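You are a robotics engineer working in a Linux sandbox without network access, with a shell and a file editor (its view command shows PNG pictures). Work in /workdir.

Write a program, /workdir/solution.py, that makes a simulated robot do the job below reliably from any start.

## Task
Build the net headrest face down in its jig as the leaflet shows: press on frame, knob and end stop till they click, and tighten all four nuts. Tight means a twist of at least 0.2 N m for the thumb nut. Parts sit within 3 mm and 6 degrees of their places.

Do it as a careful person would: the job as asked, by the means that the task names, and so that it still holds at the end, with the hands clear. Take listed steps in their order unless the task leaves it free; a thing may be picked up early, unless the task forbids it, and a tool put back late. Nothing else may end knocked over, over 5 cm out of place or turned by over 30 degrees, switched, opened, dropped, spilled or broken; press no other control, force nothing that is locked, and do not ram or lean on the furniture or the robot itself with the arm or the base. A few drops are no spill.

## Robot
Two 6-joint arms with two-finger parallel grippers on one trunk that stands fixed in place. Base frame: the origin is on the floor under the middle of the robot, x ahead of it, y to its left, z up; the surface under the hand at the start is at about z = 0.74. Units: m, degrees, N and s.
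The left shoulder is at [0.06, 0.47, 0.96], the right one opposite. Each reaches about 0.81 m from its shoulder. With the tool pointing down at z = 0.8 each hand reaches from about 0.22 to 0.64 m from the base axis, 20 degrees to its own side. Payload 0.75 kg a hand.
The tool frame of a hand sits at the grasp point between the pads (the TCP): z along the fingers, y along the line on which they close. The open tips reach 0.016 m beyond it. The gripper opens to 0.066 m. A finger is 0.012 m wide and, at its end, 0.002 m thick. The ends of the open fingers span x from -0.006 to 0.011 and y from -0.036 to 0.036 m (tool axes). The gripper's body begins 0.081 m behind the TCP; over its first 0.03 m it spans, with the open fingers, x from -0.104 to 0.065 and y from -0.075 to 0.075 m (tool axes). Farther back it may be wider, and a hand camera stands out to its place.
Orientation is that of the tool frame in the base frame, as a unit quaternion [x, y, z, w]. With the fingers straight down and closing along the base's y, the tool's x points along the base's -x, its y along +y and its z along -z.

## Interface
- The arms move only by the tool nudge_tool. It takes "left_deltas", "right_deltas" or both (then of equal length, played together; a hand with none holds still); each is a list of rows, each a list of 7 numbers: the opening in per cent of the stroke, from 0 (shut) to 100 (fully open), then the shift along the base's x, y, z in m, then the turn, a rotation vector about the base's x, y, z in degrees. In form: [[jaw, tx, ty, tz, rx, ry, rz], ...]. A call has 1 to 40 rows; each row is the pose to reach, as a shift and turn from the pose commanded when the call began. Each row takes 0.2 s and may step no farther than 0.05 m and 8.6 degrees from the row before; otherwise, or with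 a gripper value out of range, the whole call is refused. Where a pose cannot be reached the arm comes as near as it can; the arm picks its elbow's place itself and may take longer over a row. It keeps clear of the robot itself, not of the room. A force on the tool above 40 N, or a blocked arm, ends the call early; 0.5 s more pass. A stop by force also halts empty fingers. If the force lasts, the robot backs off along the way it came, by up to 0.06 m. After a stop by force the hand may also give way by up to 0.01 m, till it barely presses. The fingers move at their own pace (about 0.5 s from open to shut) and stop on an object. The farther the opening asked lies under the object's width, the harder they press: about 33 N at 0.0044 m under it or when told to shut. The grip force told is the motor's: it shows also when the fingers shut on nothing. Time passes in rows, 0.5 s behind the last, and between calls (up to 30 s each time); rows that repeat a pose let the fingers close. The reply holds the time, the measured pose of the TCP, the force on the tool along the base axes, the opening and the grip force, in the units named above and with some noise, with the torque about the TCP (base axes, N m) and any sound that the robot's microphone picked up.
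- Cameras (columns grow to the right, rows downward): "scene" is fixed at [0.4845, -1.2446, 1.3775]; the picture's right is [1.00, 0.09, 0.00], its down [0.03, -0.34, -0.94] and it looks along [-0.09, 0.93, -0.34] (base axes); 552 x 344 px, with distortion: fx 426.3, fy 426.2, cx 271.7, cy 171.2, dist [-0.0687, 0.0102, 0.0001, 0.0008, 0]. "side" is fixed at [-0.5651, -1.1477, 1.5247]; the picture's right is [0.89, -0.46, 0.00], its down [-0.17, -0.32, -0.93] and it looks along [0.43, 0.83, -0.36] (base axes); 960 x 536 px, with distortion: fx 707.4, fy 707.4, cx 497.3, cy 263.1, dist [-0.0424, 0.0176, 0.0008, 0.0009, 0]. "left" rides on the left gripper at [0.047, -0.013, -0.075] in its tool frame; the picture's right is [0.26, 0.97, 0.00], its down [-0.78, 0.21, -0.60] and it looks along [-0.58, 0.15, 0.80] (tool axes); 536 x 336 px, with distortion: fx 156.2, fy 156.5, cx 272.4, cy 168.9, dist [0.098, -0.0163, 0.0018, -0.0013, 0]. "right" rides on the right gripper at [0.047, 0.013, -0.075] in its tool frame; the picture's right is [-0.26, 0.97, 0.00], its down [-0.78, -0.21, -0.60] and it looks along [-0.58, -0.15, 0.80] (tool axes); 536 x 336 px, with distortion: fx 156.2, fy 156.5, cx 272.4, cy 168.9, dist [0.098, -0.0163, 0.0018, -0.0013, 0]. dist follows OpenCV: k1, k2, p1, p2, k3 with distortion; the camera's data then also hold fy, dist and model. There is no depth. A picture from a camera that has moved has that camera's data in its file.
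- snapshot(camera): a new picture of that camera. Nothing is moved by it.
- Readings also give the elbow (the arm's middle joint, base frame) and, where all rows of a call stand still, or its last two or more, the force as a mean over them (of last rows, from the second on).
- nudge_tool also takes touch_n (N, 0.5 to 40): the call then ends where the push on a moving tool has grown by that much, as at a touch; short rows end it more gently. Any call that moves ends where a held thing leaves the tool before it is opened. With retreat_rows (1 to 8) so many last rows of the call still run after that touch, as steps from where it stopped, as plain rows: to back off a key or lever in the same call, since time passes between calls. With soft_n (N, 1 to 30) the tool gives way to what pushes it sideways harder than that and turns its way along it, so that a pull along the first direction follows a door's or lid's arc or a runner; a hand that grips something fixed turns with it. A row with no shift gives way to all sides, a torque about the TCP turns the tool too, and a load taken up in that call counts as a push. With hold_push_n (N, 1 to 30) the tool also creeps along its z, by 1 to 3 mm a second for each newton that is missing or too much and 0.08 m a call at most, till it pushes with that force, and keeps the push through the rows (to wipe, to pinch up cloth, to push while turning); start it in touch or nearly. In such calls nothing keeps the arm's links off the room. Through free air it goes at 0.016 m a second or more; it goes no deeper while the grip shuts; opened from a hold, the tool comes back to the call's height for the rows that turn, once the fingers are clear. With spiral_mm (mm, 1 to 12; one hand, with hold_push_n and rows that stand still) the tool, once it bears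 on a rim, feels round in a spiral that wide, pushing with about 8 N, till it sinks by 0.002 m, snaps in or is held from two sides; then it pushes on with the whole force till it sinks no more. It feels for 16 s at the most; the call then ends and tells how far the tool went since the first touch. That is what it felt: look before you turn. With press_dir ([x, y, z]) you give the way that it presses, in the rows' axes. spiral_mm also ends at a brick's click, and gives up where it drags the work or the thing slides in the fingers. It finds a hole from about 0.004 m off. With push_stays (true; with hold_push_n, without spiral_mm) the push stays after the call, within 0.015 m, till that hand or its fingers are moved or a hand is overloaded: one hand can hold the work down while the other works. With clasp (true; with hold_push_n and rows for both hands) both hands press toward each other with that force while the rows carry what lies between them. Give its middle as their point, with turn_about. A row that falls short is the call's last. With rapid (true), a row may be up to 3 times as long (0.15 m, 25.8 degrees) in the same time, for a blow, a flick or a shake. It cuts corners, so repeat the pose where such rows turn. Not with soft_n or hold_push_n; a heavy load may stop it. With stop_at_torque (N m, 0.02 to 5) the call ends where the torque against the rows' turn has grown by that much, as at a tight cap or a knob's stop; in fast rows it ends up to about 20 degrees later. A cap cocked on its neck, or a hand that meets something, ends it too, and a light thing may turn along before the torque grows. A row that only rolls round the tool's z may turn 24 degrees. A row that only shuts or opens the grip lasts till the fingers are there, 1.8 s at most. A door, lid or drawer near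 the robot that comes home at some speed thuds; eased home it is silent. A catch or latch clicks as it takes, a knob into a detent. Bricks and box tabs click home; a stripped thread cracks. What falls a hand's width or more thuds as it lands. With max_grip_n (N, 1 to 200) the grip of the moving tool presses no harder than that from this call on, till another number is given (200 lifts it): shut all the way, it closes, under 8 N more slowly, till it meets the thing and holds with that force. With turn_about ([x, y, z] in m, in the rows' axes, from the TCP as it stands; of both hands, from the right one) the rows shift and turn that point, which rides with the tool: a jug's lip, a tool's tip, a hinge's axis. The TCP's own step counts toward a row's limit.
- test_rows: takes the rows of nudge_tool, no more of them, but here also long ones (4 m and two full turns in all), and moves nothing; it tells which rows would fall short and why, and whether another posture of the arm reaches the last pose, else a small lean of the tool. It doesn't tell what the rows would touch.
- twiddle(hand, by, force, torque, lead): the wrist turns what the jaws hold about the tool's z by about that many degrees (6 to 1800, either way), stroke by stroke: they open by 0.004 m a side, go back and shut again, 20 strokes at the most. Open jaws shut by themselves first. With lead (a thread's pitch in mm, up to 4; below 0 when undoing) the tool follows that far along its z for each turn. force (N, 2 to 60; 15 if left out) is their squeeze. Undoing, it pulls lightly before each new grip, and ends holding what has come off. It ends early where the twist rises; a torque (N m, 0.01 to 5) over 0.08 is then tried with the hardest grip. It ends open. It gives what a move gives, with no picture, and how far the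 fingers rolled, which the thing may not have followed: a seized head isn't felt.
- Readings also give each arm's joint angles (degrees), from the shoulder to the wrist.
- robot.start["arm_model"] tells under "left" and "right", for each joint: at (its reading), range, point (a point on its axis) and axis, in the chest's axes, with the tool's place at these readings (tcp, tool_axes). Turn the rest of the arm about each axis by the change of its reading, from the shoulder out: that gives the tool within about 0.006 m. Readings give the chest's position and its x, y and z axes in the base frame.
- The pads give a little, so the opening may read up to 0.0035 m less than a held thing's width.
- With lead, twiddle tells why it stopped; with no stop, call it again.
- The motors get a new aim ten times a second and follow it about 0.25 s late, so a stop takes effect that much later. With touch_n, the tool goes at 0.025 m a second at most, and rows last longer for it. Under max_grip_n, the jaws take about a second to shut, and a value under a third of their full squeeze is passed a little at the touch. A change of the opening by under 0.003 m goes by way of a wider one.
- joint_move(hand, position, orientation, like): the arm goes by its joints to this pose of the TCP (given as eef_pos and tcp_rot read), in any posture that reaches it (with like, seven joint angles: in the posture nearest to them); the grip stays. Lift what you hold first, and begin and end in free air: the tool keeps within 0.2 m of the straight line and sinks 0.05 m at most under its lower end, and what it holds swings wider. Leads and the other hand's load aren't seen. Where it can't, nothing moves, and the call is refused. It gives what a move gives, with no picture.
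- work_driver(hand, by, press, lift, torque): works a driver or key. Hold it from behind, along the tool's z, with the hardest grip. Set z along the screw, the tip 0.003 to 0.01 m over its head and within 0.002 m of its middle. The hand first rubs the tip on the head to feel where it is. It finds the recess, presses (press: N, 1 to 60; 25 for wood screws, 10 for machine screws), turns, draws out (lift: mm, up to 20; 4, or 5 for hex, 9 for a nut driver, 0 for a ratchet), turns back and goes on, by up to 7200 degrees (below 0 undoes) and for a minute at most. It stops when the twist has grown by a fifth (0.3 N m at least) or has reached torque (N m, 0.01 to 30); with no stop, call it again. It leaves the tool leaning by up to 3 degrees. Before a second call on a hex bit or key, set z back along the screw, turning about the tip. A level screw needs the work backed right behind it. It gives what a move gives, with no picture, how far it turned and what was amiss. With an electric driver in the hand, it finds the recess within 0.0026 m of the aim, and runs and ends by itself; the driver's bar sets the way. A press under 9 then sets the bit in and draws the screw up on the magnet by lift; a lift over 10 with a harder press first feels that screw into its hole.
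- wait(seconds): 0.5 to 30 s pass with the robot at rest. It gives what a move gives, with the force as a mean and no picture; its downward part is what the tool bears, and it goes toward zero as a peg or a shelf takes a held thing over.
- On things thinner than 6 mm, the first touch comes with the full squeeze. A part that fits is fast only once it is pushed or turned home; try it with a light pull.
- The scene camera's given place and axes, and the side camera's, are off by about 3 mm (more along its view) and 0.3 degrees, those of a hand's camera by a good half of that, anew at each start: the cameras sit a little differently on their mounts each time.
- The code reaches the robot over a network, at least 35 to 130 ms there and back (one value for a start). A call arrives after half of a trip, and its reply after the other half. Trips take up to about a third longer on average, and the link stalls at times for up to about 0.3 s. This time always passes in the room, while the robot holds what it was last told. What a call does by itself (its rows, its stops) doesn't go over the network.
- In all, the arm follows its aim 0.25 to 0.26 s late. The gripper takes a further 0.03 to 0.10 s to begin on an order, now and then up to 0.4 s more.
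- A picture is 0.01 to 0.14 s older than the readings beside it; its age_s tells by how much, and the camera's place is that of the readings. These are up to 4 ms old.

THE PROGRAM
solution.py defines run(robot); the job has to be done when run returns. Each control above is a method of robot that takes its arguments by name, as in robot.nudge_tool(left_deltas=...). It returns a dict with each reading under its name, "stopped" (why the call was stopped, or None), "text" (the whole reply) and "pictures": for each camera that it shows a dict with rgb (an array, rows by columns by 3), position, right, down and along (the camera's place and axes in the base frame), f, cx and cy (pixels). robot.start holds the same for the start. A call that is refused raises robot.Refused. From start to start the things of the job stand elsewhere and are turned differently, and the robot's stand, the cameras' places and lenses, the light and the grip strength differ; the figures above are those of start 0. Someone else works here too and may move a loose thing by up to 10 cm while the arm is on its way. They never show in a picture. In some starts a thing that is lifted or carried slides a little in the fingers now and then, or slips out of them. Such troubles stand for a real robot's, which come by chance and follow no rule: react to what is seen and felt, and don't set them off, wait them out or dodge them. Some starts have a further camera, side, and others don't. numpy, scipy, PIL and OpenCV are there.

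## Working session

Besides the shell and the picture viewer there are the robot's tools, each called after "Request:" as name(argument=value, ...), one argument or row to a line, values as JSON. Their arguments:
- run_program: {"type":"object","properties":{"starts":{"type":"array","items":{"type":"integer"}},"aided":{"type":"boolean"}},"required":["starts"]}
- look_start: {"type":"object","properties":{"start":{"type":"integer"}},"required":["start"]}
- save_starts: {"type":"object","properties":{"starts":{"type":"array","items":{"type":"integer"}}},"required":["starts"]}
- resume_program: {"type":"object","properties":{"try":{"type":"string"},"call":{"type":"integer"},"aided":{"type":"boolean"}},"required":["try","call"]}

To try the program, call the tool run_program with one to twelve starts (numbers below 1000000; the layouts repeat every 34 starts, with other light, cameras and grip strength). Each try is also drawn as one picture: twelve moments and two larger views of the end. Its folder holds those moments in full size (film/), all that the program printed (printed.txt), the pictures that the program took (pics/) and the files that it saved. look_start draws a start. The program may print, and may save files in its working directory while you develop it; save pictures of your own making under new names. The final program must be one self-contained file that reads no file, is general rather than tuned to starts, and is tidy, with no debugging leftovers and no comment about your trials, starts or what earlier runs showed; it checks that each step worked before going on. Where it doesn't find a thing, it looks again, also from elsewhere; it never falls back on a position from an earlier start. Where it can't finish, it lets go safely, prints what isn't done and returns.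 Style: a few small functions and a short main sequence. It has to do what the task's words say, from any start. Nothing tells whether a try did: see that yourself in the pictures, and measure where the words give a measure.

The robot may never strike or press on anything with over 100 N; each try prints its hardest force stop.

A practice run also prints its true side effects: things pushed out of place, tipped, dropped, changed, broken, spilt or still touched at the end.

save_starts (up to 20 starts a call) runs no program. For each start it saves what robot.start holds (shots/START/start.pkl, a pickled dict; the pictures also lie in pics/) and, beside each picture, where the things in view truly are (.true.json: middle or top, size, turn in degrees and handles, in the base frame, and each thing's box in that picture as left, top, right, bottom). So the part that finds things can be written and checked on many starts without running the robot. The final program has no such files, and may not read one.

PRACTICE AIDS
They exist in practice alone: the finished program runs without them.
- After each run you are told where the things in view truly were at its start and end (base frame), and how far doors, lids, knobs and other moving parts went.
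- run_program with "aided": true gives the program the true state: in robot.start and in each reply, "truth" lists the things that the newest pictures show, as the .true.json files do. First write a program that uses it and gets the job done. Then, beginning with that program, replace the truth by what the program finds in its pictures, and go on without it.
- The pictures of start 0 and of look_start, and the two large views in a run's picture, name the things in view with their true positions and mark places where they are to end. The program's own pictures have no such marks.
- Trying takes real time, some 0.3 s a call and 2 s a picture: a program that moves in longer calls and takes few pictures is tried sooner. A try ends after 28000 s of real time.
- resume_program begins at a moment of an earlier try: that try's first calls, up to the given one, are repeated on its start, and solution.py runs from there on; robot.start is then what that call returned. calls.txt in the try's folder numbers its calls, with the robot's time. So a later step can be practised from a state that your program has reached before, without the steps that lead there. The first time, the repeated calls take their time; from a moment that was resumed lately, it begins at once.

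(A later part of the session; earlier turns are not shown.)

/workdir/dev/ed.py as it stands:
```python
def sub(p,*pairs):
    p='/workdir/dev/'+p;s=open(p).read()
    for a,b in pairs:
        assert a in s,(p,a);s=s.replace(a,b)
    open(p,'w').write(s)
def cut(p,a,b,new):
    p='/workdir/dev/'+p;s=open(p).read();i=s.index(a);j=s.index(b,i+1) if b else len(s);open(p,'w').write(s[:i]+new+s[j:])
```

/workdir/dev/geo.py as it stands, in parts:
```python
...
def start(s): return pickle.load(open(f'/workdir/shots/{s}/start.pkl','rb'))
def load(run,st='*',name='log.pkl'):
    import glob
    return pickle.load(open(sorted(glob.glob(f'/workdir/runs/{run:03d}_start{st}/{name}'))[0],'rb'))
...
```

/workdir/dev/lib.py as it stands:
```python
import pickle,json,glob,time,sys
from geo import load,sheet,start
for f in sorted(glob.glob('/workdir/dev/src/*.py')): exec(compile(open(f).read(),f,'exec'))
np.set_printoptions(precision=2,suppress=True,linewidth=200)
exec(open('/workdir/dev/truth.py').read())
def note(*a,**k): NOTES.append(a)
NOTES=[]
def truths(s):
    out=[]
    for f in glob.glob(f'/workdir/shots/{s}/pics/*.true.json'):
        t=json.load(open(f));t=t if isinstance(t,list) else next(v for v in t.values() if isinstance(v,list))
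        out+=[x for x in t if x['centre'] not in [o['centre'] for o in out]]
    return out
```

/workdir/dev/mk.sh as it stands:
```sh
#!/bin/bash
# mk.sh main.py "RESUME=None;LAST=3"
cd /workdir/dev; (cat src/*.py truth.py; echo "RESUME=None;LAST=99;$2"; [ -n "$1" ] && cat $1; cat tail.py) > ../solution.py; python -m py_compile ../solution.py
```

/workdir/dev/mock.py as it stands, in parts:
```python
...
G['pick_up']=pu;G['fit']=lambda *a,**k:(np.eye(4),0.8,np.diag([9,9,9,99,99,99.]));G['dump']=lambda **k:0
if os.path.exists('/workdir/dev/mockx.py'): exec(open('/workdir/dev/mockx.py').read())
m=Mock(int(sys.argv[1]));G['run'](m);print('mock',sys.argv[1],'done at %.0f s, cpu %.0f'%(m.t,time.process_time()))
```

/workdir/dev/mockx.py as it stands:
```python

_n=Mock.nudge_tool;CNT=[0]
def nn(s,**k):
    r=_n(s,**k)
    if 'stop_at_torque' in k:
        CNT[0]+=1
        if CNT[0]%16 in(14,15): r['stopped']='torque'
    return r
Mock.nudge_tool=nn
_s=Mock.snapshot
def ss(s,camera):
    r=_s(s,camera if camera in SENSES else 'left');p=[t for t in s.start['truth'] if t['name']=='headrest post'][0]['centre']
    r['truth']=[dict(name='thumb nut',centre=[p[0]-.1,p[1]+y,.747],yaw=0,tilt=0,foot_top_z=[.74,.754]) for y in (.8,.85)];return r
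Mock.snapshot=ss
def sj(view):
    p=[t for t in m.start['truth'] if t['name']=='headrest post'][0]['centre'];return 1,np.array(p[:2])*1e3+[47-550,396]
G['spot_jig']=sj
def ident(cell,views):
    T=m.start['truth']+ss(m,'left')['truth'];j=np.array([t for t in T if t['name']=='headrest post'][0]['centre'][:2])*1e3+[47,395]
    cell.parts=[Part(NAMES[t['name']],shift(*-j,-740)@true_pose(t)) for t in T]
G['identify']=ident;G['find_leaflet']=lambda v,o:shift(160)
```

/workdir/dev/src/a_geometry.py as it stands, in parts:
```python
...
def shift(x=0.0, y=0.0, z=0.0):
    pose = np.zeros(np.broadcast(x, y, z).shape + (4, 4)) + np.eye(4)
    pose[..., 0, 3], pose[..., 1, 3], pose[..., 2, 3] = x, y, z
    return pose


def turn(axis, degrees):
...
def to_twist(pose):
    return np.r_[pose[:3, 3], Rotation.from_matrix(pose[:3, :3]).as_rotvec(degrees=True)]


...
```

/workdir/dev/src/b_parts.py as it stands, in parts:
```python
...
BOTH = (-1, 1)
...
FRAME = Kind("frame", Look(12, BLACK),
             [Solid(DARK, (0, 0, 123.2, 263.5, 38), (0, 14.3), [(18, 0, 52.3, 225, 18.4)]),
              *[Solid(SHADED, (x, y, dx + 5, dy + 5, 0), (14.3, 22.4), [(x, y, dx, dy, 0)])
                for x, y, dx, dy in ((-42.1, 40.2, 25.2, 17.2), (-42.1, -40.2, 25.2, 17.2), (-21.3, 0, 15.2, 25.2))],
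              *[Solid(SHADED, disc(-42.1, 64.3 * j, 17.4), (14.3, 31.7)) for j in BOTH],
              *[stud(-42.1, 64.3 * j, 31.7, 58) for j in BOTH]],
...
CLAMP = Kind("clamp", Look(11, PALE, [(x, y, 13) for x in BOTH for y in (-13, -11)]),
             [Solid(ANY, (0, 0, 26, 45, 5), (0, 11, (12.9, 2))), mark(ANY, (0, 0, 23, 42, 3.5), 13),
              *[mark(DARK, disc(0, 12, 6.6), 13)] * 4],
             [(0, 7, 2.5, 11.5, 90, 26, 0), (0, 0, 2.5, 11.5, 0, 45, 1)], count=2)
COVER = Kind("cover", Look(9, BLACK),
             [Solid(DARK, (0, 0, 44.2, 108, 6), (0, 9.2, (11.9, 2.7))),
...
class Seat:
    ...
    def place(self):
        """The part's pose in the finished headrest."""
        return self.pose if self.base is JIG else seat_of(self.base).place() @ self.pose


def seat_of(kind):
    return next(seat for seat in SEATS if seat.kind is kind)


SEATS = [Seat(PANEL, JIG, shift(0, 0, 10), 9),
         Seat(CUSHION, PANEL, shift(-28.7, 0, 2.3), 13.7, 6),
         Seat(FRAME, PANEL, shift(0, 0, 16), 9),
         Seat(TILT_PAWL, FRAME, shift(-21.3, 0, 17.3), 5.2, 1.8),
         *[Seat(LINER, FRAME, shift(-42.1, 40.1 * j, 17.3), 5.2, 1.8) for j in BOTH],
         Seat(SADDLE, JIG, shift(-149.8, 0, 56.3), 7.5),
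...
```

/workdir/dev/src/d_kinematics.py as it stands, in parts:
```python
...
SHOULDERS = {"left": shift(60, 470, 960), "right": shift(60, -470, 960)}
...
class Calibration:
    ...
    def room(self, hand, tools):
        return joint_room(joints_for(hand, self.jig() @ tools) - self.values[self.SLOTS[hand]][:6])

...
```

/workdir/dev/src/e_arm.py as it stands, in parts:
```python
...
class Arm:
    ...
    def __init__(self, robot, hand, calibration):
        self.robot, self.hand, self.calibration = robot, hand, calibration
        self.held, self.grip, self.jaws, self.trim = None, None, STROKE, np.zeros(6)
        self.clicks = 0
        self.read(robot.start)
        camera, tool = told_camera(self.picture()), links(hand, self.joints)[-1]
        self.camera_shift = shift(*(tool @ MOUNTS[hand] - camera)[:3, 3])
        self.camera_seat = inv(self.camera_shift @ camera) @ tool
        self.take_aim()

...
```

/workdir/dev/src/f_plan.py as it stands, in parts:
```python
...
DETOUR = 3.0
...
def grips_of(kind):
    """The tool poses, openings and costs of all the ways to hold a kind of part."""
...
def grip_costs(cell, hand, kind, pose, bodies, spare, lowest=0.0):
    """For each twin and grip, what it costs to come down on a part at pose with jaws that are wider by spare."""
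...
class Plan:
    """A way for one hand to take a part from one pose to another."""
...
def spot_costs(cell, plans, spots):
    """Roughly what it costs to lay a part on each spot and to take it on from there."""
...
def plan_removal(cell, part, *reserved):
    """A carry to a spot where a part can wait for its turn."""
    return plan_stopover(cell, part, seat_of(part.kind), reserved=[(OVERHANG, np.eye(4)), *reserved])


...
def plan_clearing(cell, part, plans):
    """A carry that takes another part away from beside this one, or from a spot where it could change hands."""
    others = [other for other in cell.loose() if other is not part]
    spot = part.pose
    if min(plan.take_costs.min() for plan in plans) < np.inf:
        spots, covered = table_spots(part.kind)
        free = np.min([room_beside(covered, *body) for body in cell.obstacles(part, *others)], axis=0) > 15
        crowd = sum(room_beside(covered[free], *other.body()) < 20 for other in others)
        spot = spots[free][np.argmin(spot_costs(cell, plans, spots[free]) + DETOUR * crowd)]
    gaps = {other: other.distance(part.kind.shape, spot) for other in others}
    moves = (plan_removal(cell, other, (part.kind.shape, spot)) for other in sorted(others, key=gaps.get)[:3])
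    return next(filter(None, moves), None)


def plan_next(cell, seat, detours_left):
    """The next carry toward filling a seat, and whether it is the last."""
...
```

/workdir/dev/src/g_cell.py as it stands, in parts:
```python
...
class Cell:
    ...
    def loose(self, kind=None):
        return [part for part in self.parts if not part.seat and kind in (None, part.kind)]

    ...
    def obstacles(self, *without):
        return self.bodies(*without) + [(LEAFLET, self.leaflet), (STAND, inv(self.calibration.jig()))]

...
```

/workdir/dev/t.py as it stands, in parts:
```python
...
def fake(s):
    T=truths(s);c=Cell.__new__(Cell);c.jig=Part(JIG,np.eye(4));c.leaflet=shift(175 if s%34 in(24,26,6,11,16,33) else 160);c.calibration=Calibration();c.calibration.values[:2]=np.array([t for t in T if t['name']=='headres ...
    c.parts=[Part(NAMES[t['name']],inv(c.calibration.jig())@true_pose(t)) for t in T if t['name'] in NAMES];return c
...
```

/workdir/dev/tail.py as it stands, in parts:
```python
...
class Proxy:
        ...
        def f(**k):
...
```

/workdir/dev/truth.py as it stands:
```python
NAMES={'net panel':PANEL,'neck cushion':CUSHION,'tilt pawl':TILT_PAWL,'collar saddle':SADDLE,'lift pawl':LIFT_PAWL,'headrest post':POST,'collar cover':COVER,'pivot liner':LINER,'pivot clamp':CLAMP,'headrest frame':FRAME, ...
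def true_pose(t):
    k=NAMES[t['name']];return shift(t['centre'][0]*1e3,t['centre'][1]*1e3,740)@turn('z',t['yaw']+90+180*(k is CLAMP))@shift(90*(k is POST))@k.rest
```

```bash
cd /workdir/dev; python - <<'E'
from ed import *
sub('src/b_parts.py',("[(0, 7, 2.5, 11.5, 90, 26, 0), (0, 0, 2.5, 11.5, 0, 45, 1)], count=2)","[(0, 7, 2.5, 11.5, 90, 26, 0), (0, 0, 2.5, 11.5, 0, 45, 1)]\n             + [(0, 15 * j, 3.5, 11.5, 90, 26, 3) for j in BOTH], count=2)"))
E
cat > q.py <<'E'
from t import *
c=fake(26);seat=seat_of(CLAMP)
p=max(c.loose(CLAMP),key=lambda p:p.pose[0,3]);print(to_twist(p.pose))
g,w,co=grips_of(CLAMP)
for h in SHOULDERS:
  for sk in (0,-10,10,-20,20,-30,30):
    r=c.calibration.room(h,shift(z=-3)@p.pose@turn('z',sk)@g);k=r.argmax();gc=grip_costs(c,h,CLAMP,p.pose@turn('z',sk),c.obstacles(p),20)[0]+co;k2=gc.argmin()
    print(h,sk,r.max().round(1),g[k,:3,3],Rotation.from_matrix(g[k,:3,:3]).as_euler('ZXY',True),gc.min().round(1),Rotation.from_matrix(g[k2,:3,:3]).as_euler('ZXY',True),r[k2].round(1))
s=pickle.load(open('/workdir/shots/26/start.pkl','rb'))
for j in s['arm_model']['left']['joints'] if 'joints' in s['arm_model']['left'] else s['arm_model']['left'].items(): print(j)
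E
python q.py
```

```text
[ 126.   -8.    0.   -0.   -0. -159.]
left 0 4.4 [  1.4  -22.91  22.96] [ 90.   8. 132.] 11.9 [ -90.   -8. -140.] 3.0
left -10 -0.2 [  1.4  -22.91  22.96] [ 90.   8. 132.] inf [  90.  -14. -124.] -17.0
left 10 5.5 [ -0.   -24.11  20.32] [ 90.   0. 124.] 7.5 [ -90.    0. -140.] 3.1
left -20 -4.7 [ 9.11 -1.29 22.35] [180.  -8. 124.] inf [  90.  -14. -124.] -17.1
left 20 6.3 [ -0.98 -24.92  20.02] [ -90.    8. -132.] 5.0 [ -90.    0. -140.] 5.2
left -30 0.8 [ 9.11 -1.29 22.35] [180.  -8. 124.] 20.3 [180.  -8. 132.] 0.7
left 30 5.6 [  1.23 -23.86  21.01] [ -90.   -8. -140.] 7.4 [ 90.   0. 140.] 5.5
right 0 0.2 [ 9.11  1.29 22.35] [180.   8. 124.] inf [  90.  -14. -124.] -18.4
right -10 -3.6 [ 9.11  1.29 22.35] [180.   8. 124.] inf [  90.  -14. -124.] -18.8
right 10 0.7 [ 9.92  1.1  20.34] [  -0.   -8. -132.] 20.8 [180.   8. 132.] 0.5
right -20 -11.9 [ 9.11  1.29 22.35] [180.   8. 124.] inf [  90.  -14. -124.] -19.1
right 20 0.4 [ 9.92  1.1  20.34] [  -0.   -8. -132.] 19.4 [180.   0. 132.] 0.0
right -30 -4.6 [ 2.65 14.91 23.05] [-90. -14. 132.] inf [  90.  -14. -124.] -19.5
right 30 0.7 [ 9.92 -1.1  20.34] [  -0.    8. -132.] 21.1 [180.  -8. 132.] 0.6
('at', [22.4, -6.61, 0.0, 99.72, -0.06, 87.66, 22.24])
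('range', [[-175.0, 175.0], [-104.0, 70.0], [0.0, 0.0], [2.0, 178.0], [-175.0, 175.0], [-105.0, 126.0], [-175.0, 175.0]])
('point', [[0.06, 0.47, -0.048], [0.06, 0.47, 0.0], [0.06, 0.47, 0.0], [0.0827, 0.4606, 0.3049], [0.2674, 0.3845, 0.294], [0.3597, 0.3465, 0.2886], [0.3584, 0.3471, 0.1839]])
('axis', [[0.0, 0.0, -1.0], [0.381, 0.9246, 0.0], [0.0, 0.0, 0.0], [0.381, 0.9246, 0.0], [-0.9232, 0.3804, 0.0542], [0.3811, 0.9246, 0.001], [0.0121, -0.0061, 0.9999]])
('slides', [False, False, False, False, False, False, False])
('tcp', [0.3574, 0.3477, 0.0889])
('tool_axes', [[-0.9999, 0.002, 0.0113], [0.002, 1.0, 0.0061], [-0.0113, 0.0061, -0.9999]])
```

```bash
cd /workdir/dev; python - <<'E'
from ed import *
sub('src/e_arm.py',("        self.clicks = 0\n","        self.anchor, self.source, self.clicks = None, None, 0\n"))
E
./mk.sh main4.py "TIGHT=0"; (python mock.py 26 > a.txt 2>&1 & python mock.py 24 > b.txt 2>&1; wait); tail -n 20 a.txt b.txt
```

```text
==> a.txt <==
334 626s TROUBLE no hand gets a grip on the liner
470 789s TROUBLE no hand gets a grip on the liner
606 953s TROUBLE no hand gets a grip on the liner
742 1117s TROUBLE no hand gets a grip on the liner
mock 26 done at 1117 s, cpu 138

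==> b.txt <==
288 577s TROUBLE no hand gets a grip on the tilt pawl
427 780s TROUBLE no hand gets a grip on the tilt pawl
563 951s TROUBLE no hand gets a grip on the tilt pawl
699 1122s TROUBLE no hand gets a grip on the tilt pawl
mock 24 done at 1122 s, cpu 224
```

```bash
cd /workdir/dev; grep -E "plan|==|TROU" /tmp/mock24/notes.txt | head -24;  grep -E "plan|==|TROU" /tmp/mock26/notes.txt | head -24 | tail -n 15
```

```text
36 85s == step 0 net panel cpu 4
71 171s plan net panel left 0.00 [-52.4 -3.2 21.6] [-90.0 0.0 -172.0] [0.0 0.0 10.0]
94 203s == step 1 cushion cpu 10
94 203s plan cushion right 3.11 [0.0 32.6 24.5] [90.0 0.0 -148.0] [-28.7 0.0 12.3]
118 250s == step 2 frame cpu 12
118 250s plan frame left 0.10 [-34.9 -3.2 19.6] [-90.0 0.0 -172.0] [0.0 0.0 26.0]
141 287s == step 3 tilt pawl cpu 14
141 287s plan cover right 0.43 [0.0 3.2 19.1] [90.0 0.0 -172.0] [-100.7 -200.1 0.0]
157 316s plan thumb nut left 0.33 [-0.2 0.0 20.7] [-0.0 0.0 172.0] [-109.1 302.6 0.0]
175 361s plan cover right 0.45 [0.0 4.7 19.4] [90.0 0.0 -164.0] [-159.7 -208.8 0.0]
191 391s plan cover left 0.45 [0.0 4.7 19.4] [90.0 0.0 -164.0] [67.4 367.1 0.0]
208 426s plan liner left 4.92 [-1.8 1.5 23.1] [90.0 -8.0 180.0] [-41.9 357.7 0.0]
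223 452s plan end stop right 1.92 [-1.9 0.0 21.5] [-0.0 0.0 164.0] [-180.5 -125.7 0.0]
240 486s plan end stop left 0.10 [4.7 0.0 20.4] [-0.0 0.0 -164.0] [48.5 254.6 0.0]
256 516s plan post right 0.00 [-68.8 0.0 49.1] [-0.0 0.0 -172.0] [-143.0 -341.1 0.1]
272 545s plan post left 0.07 [-76.7 0.0 49.4] [180.0 0.0 -164.0] [-86.1 453.4 0.1]
288 577s TROUBLE no hand gets a grip on the tilt pawl
289 577s plan saddle right 0.06 [0.0 18.2 24.6] [90.0 0.0 -172.0] [-159.7 -208.8 0.0]
305 608s plan saddle left 0.03 [0.0 18.2 24.6] [90.0 0.0 -172.0] [-84.6 221.5 0.0]
321 640s plan lift pawl right 0.43 [-27.8 0.0 19.1] [-0.0 0.0 -172.0] [-126.5 -181.8 0.0]
337 666s plan lift pawl right 0.46 [34.2 0.0 19.1] [-0.0 0.0 -172.0] [-163.0 -118.4 0.0]
352 685s plan lift pawl right 0.46 [34.2 0.0 19.1] [-0.0 0.0 -172.0] [-163.1 -175.0 0.0]
367 704s plan lift pawl right 0.46 [34.2 0.0 19.1] [-0.0 0.0 -172.0] [-163.0 -118.4 0.0]
382 723s plan lift pawl right 0.46 [34.2 0.0 19.1] [-0.0 0.0 -172.0] [-163.1 -175.0 0.0]
167 323s plan liner left 0.31 [0.0 3.2 22.1] [90.0 0.0 -172.0] [-42.1 -40.1 43.3]
189 353s == step 5 liner cpu 18
189 353s plan end stop left 0.36 [-0.2 0.0 20.7] [-0.0 0.0 172.0] [-95.9 373.3 0.0]
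206 392s plan clamp left 0.43 [0.0 10.2 19.1] [90.0 0.0 -172.0] [60.3 473.7 0.0]
221 415s plan thumb nut right 1.04 [-1.9 0.0 21.5] [-0.0 0.0 164.0] [-150.3 -315.8 0.0]
237 446s plan knob left 0.00 [3.2 0.0 33.6] [-0.0 0.0 -172.0] [-46.5 448.8 0.0]
253 474s plan cover right 0.43 [0.0 3.2 19.1] [90.0 0.0 -172.0] [-60.8 -281.3 0.0]
271 515s plan saddle right 0.00 [0.0 -11.8 24.6] [90.0 0.0 -172.0] [67.1 -246.3 0.0]
286 540s plan thumb nut left 0.45 [-0.2 0.0 20.7] [-0.0 0.0 172.0] [42.8 308.2 0.0]
303 576s plan saddle right 0.00 [0.0 -11.8 24.6] [90.0 0.0 -172.0] [66.6 -278.2 0.0]
319 606s plan cover right 0.43 [0.0 3.2 19.1] [90.0 0.0 -172.0] [-60.8 -281.3 0.0]
334 626s TROUBLE no hand gets a grip on the liner
335 626s plan cover right 0.43 [0.0 3.2 19.1] [90.0 0.0 -172.0] [-60.8 -281.3 0.0]
350 644s plan cover right 0.43 [0.0 3.2 19.1] [90.0 0.0 -172.0] [-60.8 -281.3 0.0]
365 662s plan cover right 0.43 [0.0 3.2 19.1] [90.0 0.0 -172.0] [-60.8 -281.3 0.0]
```

```bash
cd /workdir/dev; python - <<'E'
from ed import *
sub('mockx.py',("return 1,np.array(p[:2])*1e3+[47-550,396]","return 1,(np.array(p[:2])*1e3+[47-550,396])*(sys._getframe(1).f_code.co_name=='find_jig')"))
E
(python mock.py 26 > a.txt 2>&1 & python mock.py 24 > b.txt 2>&1; wait); tail -n 20 a.txt b.txt
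```

```text
==> a.txt <==
mock 26 done at 839 s, cpu 68

==> b.txt <==
mock 24 done at 896 s, cpu 65
```

```bash
cd /workdir/dev; python - <<'E'
from ed import *
sub('src/f_plan.py',("    spot = part.pose\n","    spot, needed = part.pose, 120\n"),("        spot = spots[free][np.argmin(spot_costs(cell, plans, spots[free]) + DETOUR * crowd)]","        spot, needed = spots[free][np.argmin(spot_costs(cell, plans, spots[free]) + DETOUR * crowd)], 20"),
("""    moves = (plan_removal(cell, other, (part.kind.shape, spot)) for other in sorted(others, key=gaps.get)[:3])
""","""    moves = (plan_removal(cell, other, (part.kind.shape, spot))
             for other in sorted(others, key=gaps.get) if gaps[other] < needed)
"""))
E
cat > q.py <<'E'
from t import *
c=fake(int(sys.argv[1]))
for st in SEATS[:2]:
    p=c.loose(st.kind)[0];p.pose=st.place();p.seat=st
seat=SEATS[2];f=c.loose(FRAME)[0]
for k in range(6):
    print([(h[0],Q.take_costs.min().round(1),Q.put_costs.min().round(1),round(Q.cost,1)) for h in SHOULDERS for Q in [Plan(c,h,f,f.pose,seat.place(),seat.sunk)]].__repr__().replace('np.float64',''))
    pl,last=plan_next(c,seat,9);print(pl.part.kind.name,pl.hand,round(pl.cost,1),pl.grip[:3,3],Rotation.from_matrix(pl.grip[:3,:3]).as_euler('ZXY',True),to_twist(pl.goal),c.calibration.room(pl.hand,pl.goal@pl.grip));pl.part.pose=pl.goal
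    if last: break
E
python q.py 3;python q.py 2; python q.py 7
```

```text
[('l', (0.1), (inf), (inf)), ('r', (inf), (10.7), (inf))]
clamp right 3.3 [ 8.86  0.   18.29] [  -0.    0. -140.] [-192.49 -464.61    0.      0.      0.    129.46] 24.113192599570667
[('l', (0.1), (inf), (inf)), ('r', (inf), (10.7), (inf))]
frame left 0.2 [-34.9    3.16  19.61] [  90.    0. -172.] [-191.98  239.24    0.      0.      0.    -10.46] 27.773332782568716
[('l', (0.1), (inf), (inf)), ('r', (18.0), (10.7), (21.0))]
frame right 21.0 [-36.34 -67.91  24.39] [ 90.  -8. 132.] [ 0.  0. 26.  0.  0.  0.] 6.864310926607615
[('l', (0.1), (inf), (inf)), ('r', (inf), (11.3), (inf))]
knob right 1.2 [ 7.63  0.   33.48] [  -0.    0. -148.] [ -93.63 -298.97    0.      0.      0.    110.2 ] 20.75822701615644
[('l', (0.1), (inf), (inf)), ('r', (inf), (11.3), (inf))]
clamp left 4.5 [ -0.   -22.63  19.98] [ -90.    0. -148.] [-262.43  -82.      0.     -0.     -0.   -114.16] 7.707214743471347
[('l', (0.1), (inf), (inf)), ('r', (inf), (11.3), (inf))]
clamp right 1.2 [ 0.   13.25 19.35] [  90.    0. -156.] [-174.08 -297.62    0.      0.      0.     39.32] 29.639559383311386
[('l', (0.1), (inf), (inf)), ('r', (inf), (11.3), (inf))]
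frame left 0.2 [-34.9    3.16  19.61] [  90.    0. -172.] [-178.85  213.5     0.      0.      0.    -16.05] 31.6428105171056
[('l', (0.1), (inf), (inf)), ('r', (10.1), (11.3), (15.3))]
frame right 15.3 [-36.17 -68.86  22.43] [ -90.    8. -140.] [ 0.  0. 26.  0.  0.  0.] 7.398554227747127
[('l', (0.1), (inf), (inf)), ('r', (inf), (10.7), (inf))]
clamp right 1.7 [ 6.25  0.   19.35] [  -0.    0. -156.] [ -34.45 -278.57    0.      0.      0.    142.86] 18.92253494706231
[('l', (0.1), (inf), (inf)), ('r', (inf), (10.7), (inf))]
clamp right 2.2 [ 6.25  0.   19.35] [  -0.    0. -156.] [-258.77 -468.69    0.     -0.     -0.   -129.03] 14.430137024992128
[('l', (0.1), (inf), (inf)), ('r', (inf), (10.7), (inf))]
thumb nut left 0.1 [ 3.16  0.   20.11] [  -0.    0. -172.] [-271.06   85.34    0.      0.      0.    145.72] 15.856121120121315
[('l', (0.1), (inf), (inf)), ('r', (inf), (10.7), (inf))]
frame left 0.2 [-34.9    3.16  19.61] [  90.    0. -172.] [-178.85  213.5     0.      0.      0.    -16.05] 31.6428105171056
[('l', (0.1), (inf), (inf)), ('r', (11.2), (10.7), (14.9))]
frame right 14.9 [-36.17 -53.86  22.43] [ -90.    8. -140.] [ 0.  0. 26.  0.  0.  0.] 5.568993958323631
```

```bash
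cd /workdir/dev; ./mk.sh main4.py "TIGHT=1"; (python mock.py 2 > a.txt 2>&1 & python mock.py 27 > b.txt 2>&1; wait); tail -n 20 a.txt b.txt
```

```text
==> a.txt <==
mock 2 done at 1878 s, cpu 81

==> b.txt <==
mock 27 done at 1859 s, cpu 87
```

Request:
run_program(
  starts=[42,58,60,36,52,61,35,63],
  aided=true,
)

```text
start 42: the program ran to its end; ended at 868 s after 426 calls; force stops 0; side effects: none; picture: runs/023_start42/film.png
truly, at the start (base frame, m): net panel middle [0.491, 0.261, 0.751], turned -3.0 degrees; neck cushion middle [0.639, -0.269, 0.751], turned -168.0 degrees; tilt pawl middle [0.518, -0.284, 0.747], turned -166.0 degrees; collar saddle middle [0.575, -0.172, 0.771], turned -3.0 degrees; lift pawl middle [0.428, -0.272, 0.746], turned 61.0 degrees; headrest post middle [0.533, -0.375, 0.752], turned -90.0 degrees; collar cover middle [0.418, -0.176, 0.746], turned 19.0 degrees; pivot liner middle [0.37, -0.035, 0.748], turned -93.0 degrees; pivot clamp middle [0.441, -0.095, 0.746], turned 72.0 degrees; pivot liner middle [0.459, 0.152, 0.748], turned -77.0 degrees; pivot clamp middle [0.39, 0.143, 0.746], turned -19.0 degrees; headrest frame middle [0.568, 0.438, 0.769], turned 10.0 degrees; coat knob middle [0.37, 0.07, 0.754], turned -76.0 degrees; end stop middle [0.391, -0.421, 0.747], turned 164.0 degrees; thumb nut middle [0.319, 0.164, 0.747], turned -175.0 degrees; thumb nut middle [0.316, -0.127, 0.747], turned -154.0 degrees
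truly, at the end (base frame, m): net panel middle [0.581, 0.019, 0.761], turned -90.0 degrees; neck cushion middle [0.554, 0.019, 0.763], turned -90.0 degrees; tilt pawl middle [0.56, 0.019, 0.791], turned -90.0 degrees; collar saddle middle [0.43, 0.019, 0.827], turned 90.0 degrees; lift pawl middle [0.43, 0.02, 0.81], turned 89.0 degrees; headrest post middle [0.449, 0.019, 0.814], turned -90.0 degrees; collar cover middle [0.418, -0.176, 0.746], turned 19.0 degrees; pivot liner middle [0.54, -0.02, 0.792], turned -90.0 degrees; pivot clamp middle [0.515, -0.273, 0.747], turned -81.0 degrees; pivot liner middle [0.54, 0.059, 0.792], turned -90.0 degrees; pivot clamp middle [0.39, 0.143, 0.746], turned -19.0 degrees; headrest frame middle [0.581, 0.019, 0.796], turned -90.0 degrees; coat knob middle [0.37, 0.07, 0.754], turned -76.0 degrees; end stop middle [0.391, -0.421, 0.747], turned 164.0 degrees; thumb nut middle [0.319, 0.164, 0.747], turned -175.0 degrees; thumb nut middle [0.316, -0.127, 0.747], turned -154.0 degrees
358 741s TROUBLE the clamp isn't where it was
379 784s TROUBLE the right arm was held up (stopped in row 7 (right hand): the held thing left the tool; the commanded pose is now the measured one)
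410 848s TROUBLE the clamp isn't where it was
425 868s TROUBLE the clamp isn't where it was

start 58: the program ran to its end; ended at 1097 s after 537 calls; force stops 0; side effects: none; picture: runs/023_start58/film.png
truly, at the start (base frame, m): net panel middle [0.473, 0.312, 0.751], turned -5.0 degrees; neck cushion middle [0.456, -0.223, 0.751], turned 6.0 degrees; tilt pawl middle [0.228, -0.16, 0.747], turned 60.0 degrees; collar saddle middle [0.544, -0.141, 0.771], turned -12.0 degrees; lift pawl middle [0.392, -0.441, 0.746], turned 78.0 degrees; headrest post middle [0.433, -0.325, 0.752], turned -90.0 degrees; collar cover middle [0.338, -0.14, 0.746], turned -164.0 degrees; pivot liner middle [0.24, -0.227, 0.748], turned 32.0 degrees; pivot clamp middle [0.593, 0.072, 0.746], turned -70.0 degrees; pivot liner middle [0.3, -0.024, 0.748], turned 10.0 degrees; pivot clamp middle [0.249, 0.075, 0.746], turned 57.0 degrees; headrest frame middle [0.49, 0.52, 0.769], turned 13.0 degrees; coat knob middle [0.259, 0.369, 0.754], turned 28.0 degrees; end stop middle [0.253, -0.334, 0.747], turned -131.0 degrees; thumb nut middle [0.32, 0.206, 0.747], turned 62.0 degrees; thumb nut middle [0.276, -0.071, 0.747], turned 76.0 degrees
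truly, at the end (base frame, m): net panel middle [0.481, 0.07, 0.761], turned -90.0 degrees; neck cushion middle [0.452, 0.071, 0.763], turned 90.0 degrees; tilt pawl middle [0.459, 0.07, 0.79], turned -90.0 degrees; collar saddle middle [0.33, 0.071, 0.826], turned 90.0 degrees; lift pawl middle [0.33, 0.071, 0.81], turned -90.0 degrees; headrest post middle [0.349, 0.071, 0.813], turned -90.0 degrees; collar cover middle [0.376, 0.077, 0.843], turned -89.0 degrees; pivot clamp middle [0.44, 0.017, 0.805], turned -89.0 degrees; pivot liner middle [0.439, 0.11, 0.791], turned 91.0 degrees; headrest frame middle [0.481, 0.07, 0.795], turned -90.0 degrees; coat knob middle [0.259, 0.369, 0.754], turned 28.0 degrees; end stop middle [0.253, -0.334, 0.747], turned -131.0 degrees; thumb nut middle [0.32, 0.206, 0.747], turned 62.0 degrees; thumb nut middle [0.276, -0.071, 0.747], turned 76.0 degrees; thumb nut middle [0.271, 0.167, 0.747], turned -163.0 degrees; thumb nut middle [0.243, -0.01, 0.747], turned -21.0 degrees
267 532s TROUBLE the clamp isn't where it was
287 567s TROUBLE the right arm was held up (stopped in row 7 (right hand): the held thing left the tool; the commanded pose is now the measured one)
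423 818s TROUBLE the right arm was held up (stopped in row 4 (right hand): the held thing left the tool; the commanded pose is now the measured one)
536 1093s TROUBLE no cover is to be seen

start 60: the program ran to its end; ended at 1913 s after 834 calls; force stops 0; side effects: none; picture: runs/023_start60/film.png
truly, at the start (base frame, m): net panel middle [0.481, 0.257, 0.751], turned 0.0 degrees; neck cushion middle [0.51, -0.28, 0.751], turned 0.0 degrees; tilt pawl middle [0.358, -0.094, 0.747], turned 50.0 degrees; collar saddle middle [0.538, -0.196, 0.77], turned -27.0 degrees; lift pawl middle [0.257, -0.214, 0.746], turned 11.0 degrees; headrest post middle [0.433, -0.375, 0.752], turned -90.0 degrees; collar cover middle [0.394, -0.187, 0.746], turned 16.0 degrees; pivot liner middle [0.359, 0.168, 0.748], turned -61.0 degrees; pivot clamp middle [0.301, 0.162, 0.746], turned 23.0 degrees; pivot clamp middle [0.606, 0.013, 0.746], turned -69.0 degrees; headrest frame middle [0.441, 0.48, 0.769], turned 37.0 degrees; coat knob middle [0.278, 0.245, 0.754], turned -97.0 degrees; end stop middle [0.276, 0.078, 0.747], turned -58.0 degrees; thumb nut middle [0.268, 0.296, 0.747], turned -163.0 degrees; thumb nut middle [0.257, -0.097, 0.747], turned -76.0 degrees; thumb nut middle [0.343, 0.101, 0.747], turned 88.0 degrees
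truly, at the end (base frame, m): net panel middle [0.481, 0.021, 0.761], turned -90.0 degrees; neck cushion middle [0.453, 0.022, 0.763], turned 90.0 degrees; tilt pawl middle [0.46, 0.02, 0.79], turned 90.0 degrees; collar saddle middle [0.33, 0.019, 0.826], turned 90.0 degrees; lift pawl middle [0.33, 0.019, 0.81], turned -89.0 degrees; headrest post middle [0.348, 0.019, 0.813], turned -90.0 degrees; collar cover middle [0.33, 0.019, 0.839], turned 89.0 degrees; pivot liner middle [0.439, 0.06, 0.791], turned 90.0 degrees; pivot clamp middle [0.439, 0.074, 0.805], turned 90.0 degrees; pivot liner middle [0.439, -0.02, 0.791], turned -90.0 degrees; pivot clamp middle [0.439, -0.033, 0.805], turned -89.0 degrees; headrest frame middle [0.481, 0.021, 0.795], turned -90.0 degrees; coat knob middle [0.389, 0.019, 0.846], turned -97.0 degrees; thumb nut middle [0.439, -0.043, 0.819], turned 45.0 degrees; thumb nut middle [0.331, 0.059, 0.852], turned -22.0 degrees; thumb nut middle [0.33, -0.021, 0.852], turned -136.0 degrees

start 36: the program ran to its end; ended at 745 s after 292 calls; force stops 0; side effects: none; picture: runs/023_start36/film.png
truly, at the start (base frame, m): net panel middle [0.556, 0.202, 0.751], turned 5.0 degrees; neck cushion middle [0.59, -0.328, 0.751], turned -2.0 degrees; tilt pawl middle [0.422, -0.085, 0.747], turned 159.0 degrees; collar saddle middle [0.66, -0.21, 0.77], turned -171.0 degrees; lift pawl middle [0.411, -0.469, 0.746], turned -99.0 degrees; headrest post middle [0.583, -0.425, 0.752], turned -90.0 degrees; collar cover middle [0.449, -0.179, 0.746], turned 5.0 degrees; pivot liner middle [0.382, -0.293, 0.748], turned -86.0 degrees; pivot clamp middle [0.498, 0.079, 0.746], turned -58.0 degrees; pivot liner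 middle [0.567, -0.232, 0.748], turned -72.0 degrees; pivot clamp middle [0.394, 0.057, 0.746], turned -176.0 degrees; headrest frame middle [0.61, 0.41, 0.769], turned 30.0 degrees; coat knob middle [0.387, 0.129, 0.754], turned -81.0 degrees; end stop middle [0.43, -0.236, 0.747], turned -76.0 degrees; thumb nut middle [0.426, -0.005, 0.747], turned -26.0 degrees; thumb nut middle [0.687, -0.277, 0.747], turned 136.0 degrees
truly, at the end (base frame, m): net panel middle [0.63, -0.029, 0.761], turned -90.0 degrees; neck cushion middle [0.564, -0.335, 0.751], turned -9.0 degrees; tilt pawl middle [0.422, -0.085, 0.747], turned 159.0 degrees; collar saddle middle [0.66, -0.21, 0.77], turned -171.0 degrees; lift pawl middle [0.411, -0.469, 0.746], turned -99.0 degrees; headrest post middle [0.583, -0.425, 0.752], turned -90.0 degrees; collar cover middle [0.449, -0.179, 0.746], turned 5.0 degrees; pivot liner middle [0.382, -0.293, 0.748], turned -86.0 degrees; pivot clamp middle [0.498, 0.079, 0.746], turned -58.0 degrees; pivot liner middle [0.567, -0.232, 0.748], turned -72.0 degrees; pivot clamp middle [0.394, 0.057, 0.746], turned -176.0 degrees; headrest frame middle [0.61, 0.41, 0.769], turned 30.0 degrees; coat knob middle [0.387, 0.129, 0.754], turned -81.0 degrees; end stop middle [0.43, -0.236, 0.747], turned -76.0 degrees; thumb nut middle [0.426, -0.005, 0.747], turned -26.0 degrees; thumb nut middle [0.687, -0.277, 0.747], turned 136.0 degrees
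130 312s TROUBLE the right arm was held up (stopped in row 8 (right hand): the held thing left the tool; the commanded pose is now the measured one)
291 744s TROUBLE no saddle is to be seen

start 52: the program ran to its end; ended at 764 s after 282 calls; force stops 0; side effects: none; picture: runs/023_start52/film.png
truly, at the start (base frame, m): net panel middle [0.58, 0.34, 0.751], turned -176.0 degrees; neck cushion middle [0.636, -0.245, 0.751], turned 0.0 degrees; tilt pawl middle [0.467, -0.443, 0.747], turned 156.0 degrees; collar saddle middle [0.658, -0.149, 0.77], turned -85.0 degrees; lift pawl middle [0.372, -0.317, 0.746], turned 17.0 degrees; headrest post middle [0.533, -0.325, 0.752], turned -90.0 degrees; collar cover middle [0.37, -0.146, 0.746], turned 175.0 degrees; pivot liner middle [0.483, -0.159, 0.748], turned -116.0 degrees; pivot clamp middle [0.341, 0.324, 0.746], turned -31.0 degrees; pivot liner middle [0.332, -0.211, 0.748], turned 80.0 degrees; pivot clamp middle [0.337, 0.129, 0.746], turned 98.0 degrees; headrest frame middle [0.598, 0.551, 0.769], turned -1.0 degrees; coat knob middle [0.403, 0.304, 0.754], turned -13.0 degrees; end stop middle [0.406, -0.237, 0.747], turned -34.0 degrees; thumb nut middle [0.459, 0.229, 0.747], turned -73.0 degrees; thumb nut middle [0.436, -0.083, 0.747], turned 22.0 degrees
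truly, at the end (base frame, m): net panel middle [0.581, 0.069, 0.761], turned -90.0 degrees; neck cushion middle [0.636, -0.245, 0.751], turned 0.0 degrees; tilt pawl middle [0.467, -0.443, 0.747], turned 156.0 degrees; collar saddle middle [0.658, -0.149, 0.77], turned -84.0 degrees; lift pawl middle [0.372, -0.317, 0.746], turned 17.0 degrees; headrest post middle [0.533, -0.325, 0.752], turned -90.0 degrees; collar cover middle [0.369, -0.147, 0.746], turned 175.0 degrees; pivot liner middle [0.483, -0.159, 0.748], turned -116.0 degrees; pivot clamp middle [0.341, 0.324, 0.746], turned -31.0 degrees; pivot liner middle [0.332, -0.211, 0.748], turned 80.0 degrees; pivot clamp middle [0.337, 0.129, 0.746], turned 98.0 degrees; headrest frame middle [0.598, 0.551, 0.769], turned -1.0 degrees; coat knob middle [0.403, 0.304, 0.754], turned -13.0 degrees; end stop middle [0.406, -0.237, 0.747], turned -34.0 degrees; thumb nut middle [0.459, 0.229, 0.747], turned -73.0 degrees; thumb nut middle [0.436, -0.083, 0.747], turned 22.0 degrees
129 316s TROUBLE the right arm doesn't reach
281 763s TROUBLE no saddle is to be seen

start 61: the program ran to its end; ended at 792 s after 281 calls; force stops 0; side effects: none; picture: runs/023_start61/film.png
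truly, at the start (base frame, m): net panel middle [0.533, 0.165, 0.751], turned 0.0 degrees; neck cushion middle [0.611, -0.357, 0.751], turned 7.0 degrees; tilt pawl middle [0.452, -0.329, 0.747], turned 102.0 degrees; collar saddle middle [0.545, -0.285, 0.771], turned 10.0 degrees; lift pawl middle [0.37, -0.311, 0.746], turned -72.0 degrees; headrest post middle [0.533, -0.475, 0.752], turned -90.0 degrees; collar cover middle [0.396, -0.207, 0.746], turned -115.0 degrees; pivot liner middle [0.314, -0.387, 0.748], turned 167.0 degrees; pivot clamp middle [0.344, -0.02, 0.746], turned 125.0 degrees; pivot liner middle [0.657, -0.259, 0.748], turned 24.0 degrees; pivot clamp middle [0.442, 0.059, 0.746], turned -158.0 degrees; headrest frame middle [0.457, 0.38, 0.769], turned -97.0 degrees; coat knob middle [0.335, 0.357, 0.754], turned -95.0 degrees; end stop middle [0.443, -0.564, 0.747], turned 94.0 degrees; thumb nut middle [0.354, 0.153, 0.747], turned -135.0 degrees; thumb nut middle [0.402, 0.002, 0.747], turned -100.0 degrees
truly, at the end (base frame, m): net panel middle [0.57, -0.531, 0.775], turned -21.0 degrees; neck cushion middle [0.611, -0.357, 0.751], turned 7.0 degrees; tilt pawl middle [0.452, -0.329, 0.747], turned 102.0 degrees; collar saddle middle [0.545, -0.285, 0.771], turned 10.0 degrees; lift pawl middle [0.37, -0.311, 0.746], turned -72.0 degrees; headrest post middle [0.534, -0.475, 0.752], turned -90.0 degrees; collar cover middle [0.396, -0.207, 0.746], turned -115.0 degrees; pivot liner middle [0.314, -0.387, 0.748], turned 167.0 degrees; pivot clamp middle [0.344, -0.02, 0.746], turned 125.0 degrees; pivot liner middle [0.657, -0.259, 0.748], turned 24.0 degrees; pivot clamp middle [0.442, 0.059, 0.746], turned -158.0 degrees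; headrest frame middle [0.457, 0.38, 0.769], turned -97.0 degrees; coat knob middle [0.335, 0.357, 0.754], turned -95.0 degrees; end stop middle [0.443, -0.564, 0.747], turned 94.0 degrees; thumb nut middle [0.354, 0.153, 0.747], turned -135.0 degrees; thumb nut middle [0.402, 0.002, 0.747], turned -100.0 degrees
110 284s TROUBLE the fingers missed the net panel
280 789s TROUBLE no net panel is to be seen

start 35: the program ran to its end; ended at 1216 s after 514 calls; force stops 0; side effects: none; picture: runs/023_start35/film.png
truly, at the start (base frame, m): net panel middle [0.513, 0.188, 0.751], turned -178.0 degrees; neck cushion middle [0.506, -0.34, 0.751], turned -2.0 degrees; tilt pawl middle [0.318, -0.426, 0.747], turned -80.0 degrees; collar saddle middle [0.523, -0.256, 0.77], turned 13.0 degrees; lift pawl middle [0.356, -0.323, 0.746], turned -87.0 degrees; headrest post middle [0.483, -0.425, 0.752], turned -90.0 degrees; collar cover middle [0.39, -0.236, 0.746], turned 177.0 degrees; pivot liner middle [0.643, -0.237, 0.748], turned 107.0 degrees; pivot clamp middle [0.316, 0.103, 0.746], turned 69.0 degrees; pivot liner middle [0.265, -0.111, 0.748], turned 63.0 degrees; pivot clamp middle [0.28, -0.223, 0.746], turned -147.0 degrees; headrest frame middle [0.593, 0.408, 0.769], turned 24.0 degrees; coat knob middle [0.276, 0.255, 0.754], turned 124.0 degrees; end stop middle [0.281, -0.339, 0.747], turned -32.0 degrees; thumb nut middle [0.359, 0.293, 0.747], turned -16.0 degrees; thumb nut middle [0.312, -0.046, 0.747], turned -173.0 degrees
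truly, at the end (base frame, m): net panel middle [0.531, -0.029, 0.761], turned -90.0 degrees; neck cushion middle [0.504, -0.03, 0.763], turned -90.0 degrees; tilt pawl middle [0.51, -0.029, 0.79], turned 90.0 degrees; collar saddle middle [0.523, -0.256, 0.77], turned 13.0 degrees; lift pawl middle [0.356, -0.323, 0.746], turned -87.0 degrees; headrest post middle [0.483, -0.425, 0.752], turned -90.0 degrees; collar cover middle [0.39, -0.236, 0.746], turned 177.0 degrees; pivot liner middle [0.643, -0.237, 0.748], turned 107.0 degrees; pivot clamp middle [0.316, 0.103, 0.746], turned 69.0 degrees; pivot liner middle [0.265, -0.111, 0.748], turned 64.0 degrees; pivot clamp middle [0.28, -0.223, 0.746], turned -147.0 degrees; headrest frame middle [0.531, -0.029, 0.795], turned -90.0 degrees; coat knob middle [0.276, 0.255, 0.754], turned 124.0 degrees; end stop middle [0.281, -0.339, 0.747], turned -32.0 degrees; thumb nut middle [0.359, 0.293, 0.747], turned -16.0 degrees; thumb nut middle [0.312, -0.046, 0.747], turned -173.0 degrees
355 789s TROUBLE the liner doesn't go into its place
513 1214s TROUBLE no post is to be seen

start 63: the program ran to its end; ended at 2165 s after 988 calls; force stops 0; side effects: none; picture: runs/023_start63/film.png
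truly, at the start (base frame, m): net panel middle [0.484, 0.255, 0.751], turned -3.0 degrees; neck cushion middle [0.627, -0.27, 0.751], turned -11.0 degrees; tilt pawl middle [0.395, -0.423, 0.747], turned 178.0 degrees; collar saddle middle [0.586, -0.171, 0.77], turned 3.0 degrees; lift pawl middle [0.458, -0.275, 0.746], turned -93.0 degrees; headrest post middle [0.533, -0.375, 0.752], turned -90.0 degrees; collar cover middle [0.426, -0.197, 0.746], turned -4.0 degrees; pivot liner middle [0.379, -0.275, 0.748], turned 41.0 degrees; pivot clamp middle [0.428, -0.102, 0.746], turned 60.0 degrees; pivot liner middle [0.359, 0.065, 0.748], turned 20.0 degrees; pivot clamp middle [0.303, 0.013, 0.746], turned 1.0 degrees; headrest frame middle [0.465, 0.482, 0.769], turned 25.0 degrees; coat knob middle [0.427, 0.098, 0.754], turned 11.0 degrees; end stop middle [0.388, -0.337, 0.747], turned -40.0 degrees; thumb nut middle [0.344, -0.08, 0.747], turned 131.0 degrees; thumb nut middle [0.433, 0.156, 0.747], turned -86.0 degrees
truly, at the end (base frame, m): net panel middle [0.58, 0.02, 0.761], turned -90.0 degrees; neck cushion middle [0.552, 0.021, 0.763], turned -91.0 degrees; tilt pawl middle [0.559, 0.02, 0.79], turned 88.0 degrees; collar saddle middle [0.431, 0.019, 0.826], turned 90.0 degrees; lift pawl middle [0.43, 0.02, 0.81], turned -91.0 degrees; headrest post middle [0.448, 0.019, 0.813], turned -90.0 degrees; collar cover middle [0.431, 0.019, 0.839], turned 89.0 degrees; pivot liner middle [0.538, -0.021, 0.791], turned -91.0 degrees; pivot clamp middle [0.538, -0.033, 0.805], turned -89.0 degrees; pivot liner middle [0.538, 0.059, 0.791], turned -90.0 degrees; pivot clamp middle [0.538, 0.072, 0.805], turned 88.0 degrees; headrest frame middle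 [0.58, 0.02, 0.795], turned -90.0 degrees; coat knob middle [0.488, 0.019, 0.846], turned 12.0 degrees; end stop middle [0.36, 0.02, 0.84], turned -100.0 degrees; thumb nut middle [0.43, -0.021, 0.852], turned 160.0 degrees; thumb nut middle [0.539, 0.084, 0.819], turned -47.0 degrees
229 515s TROUBLE the liner isn't where it was
```

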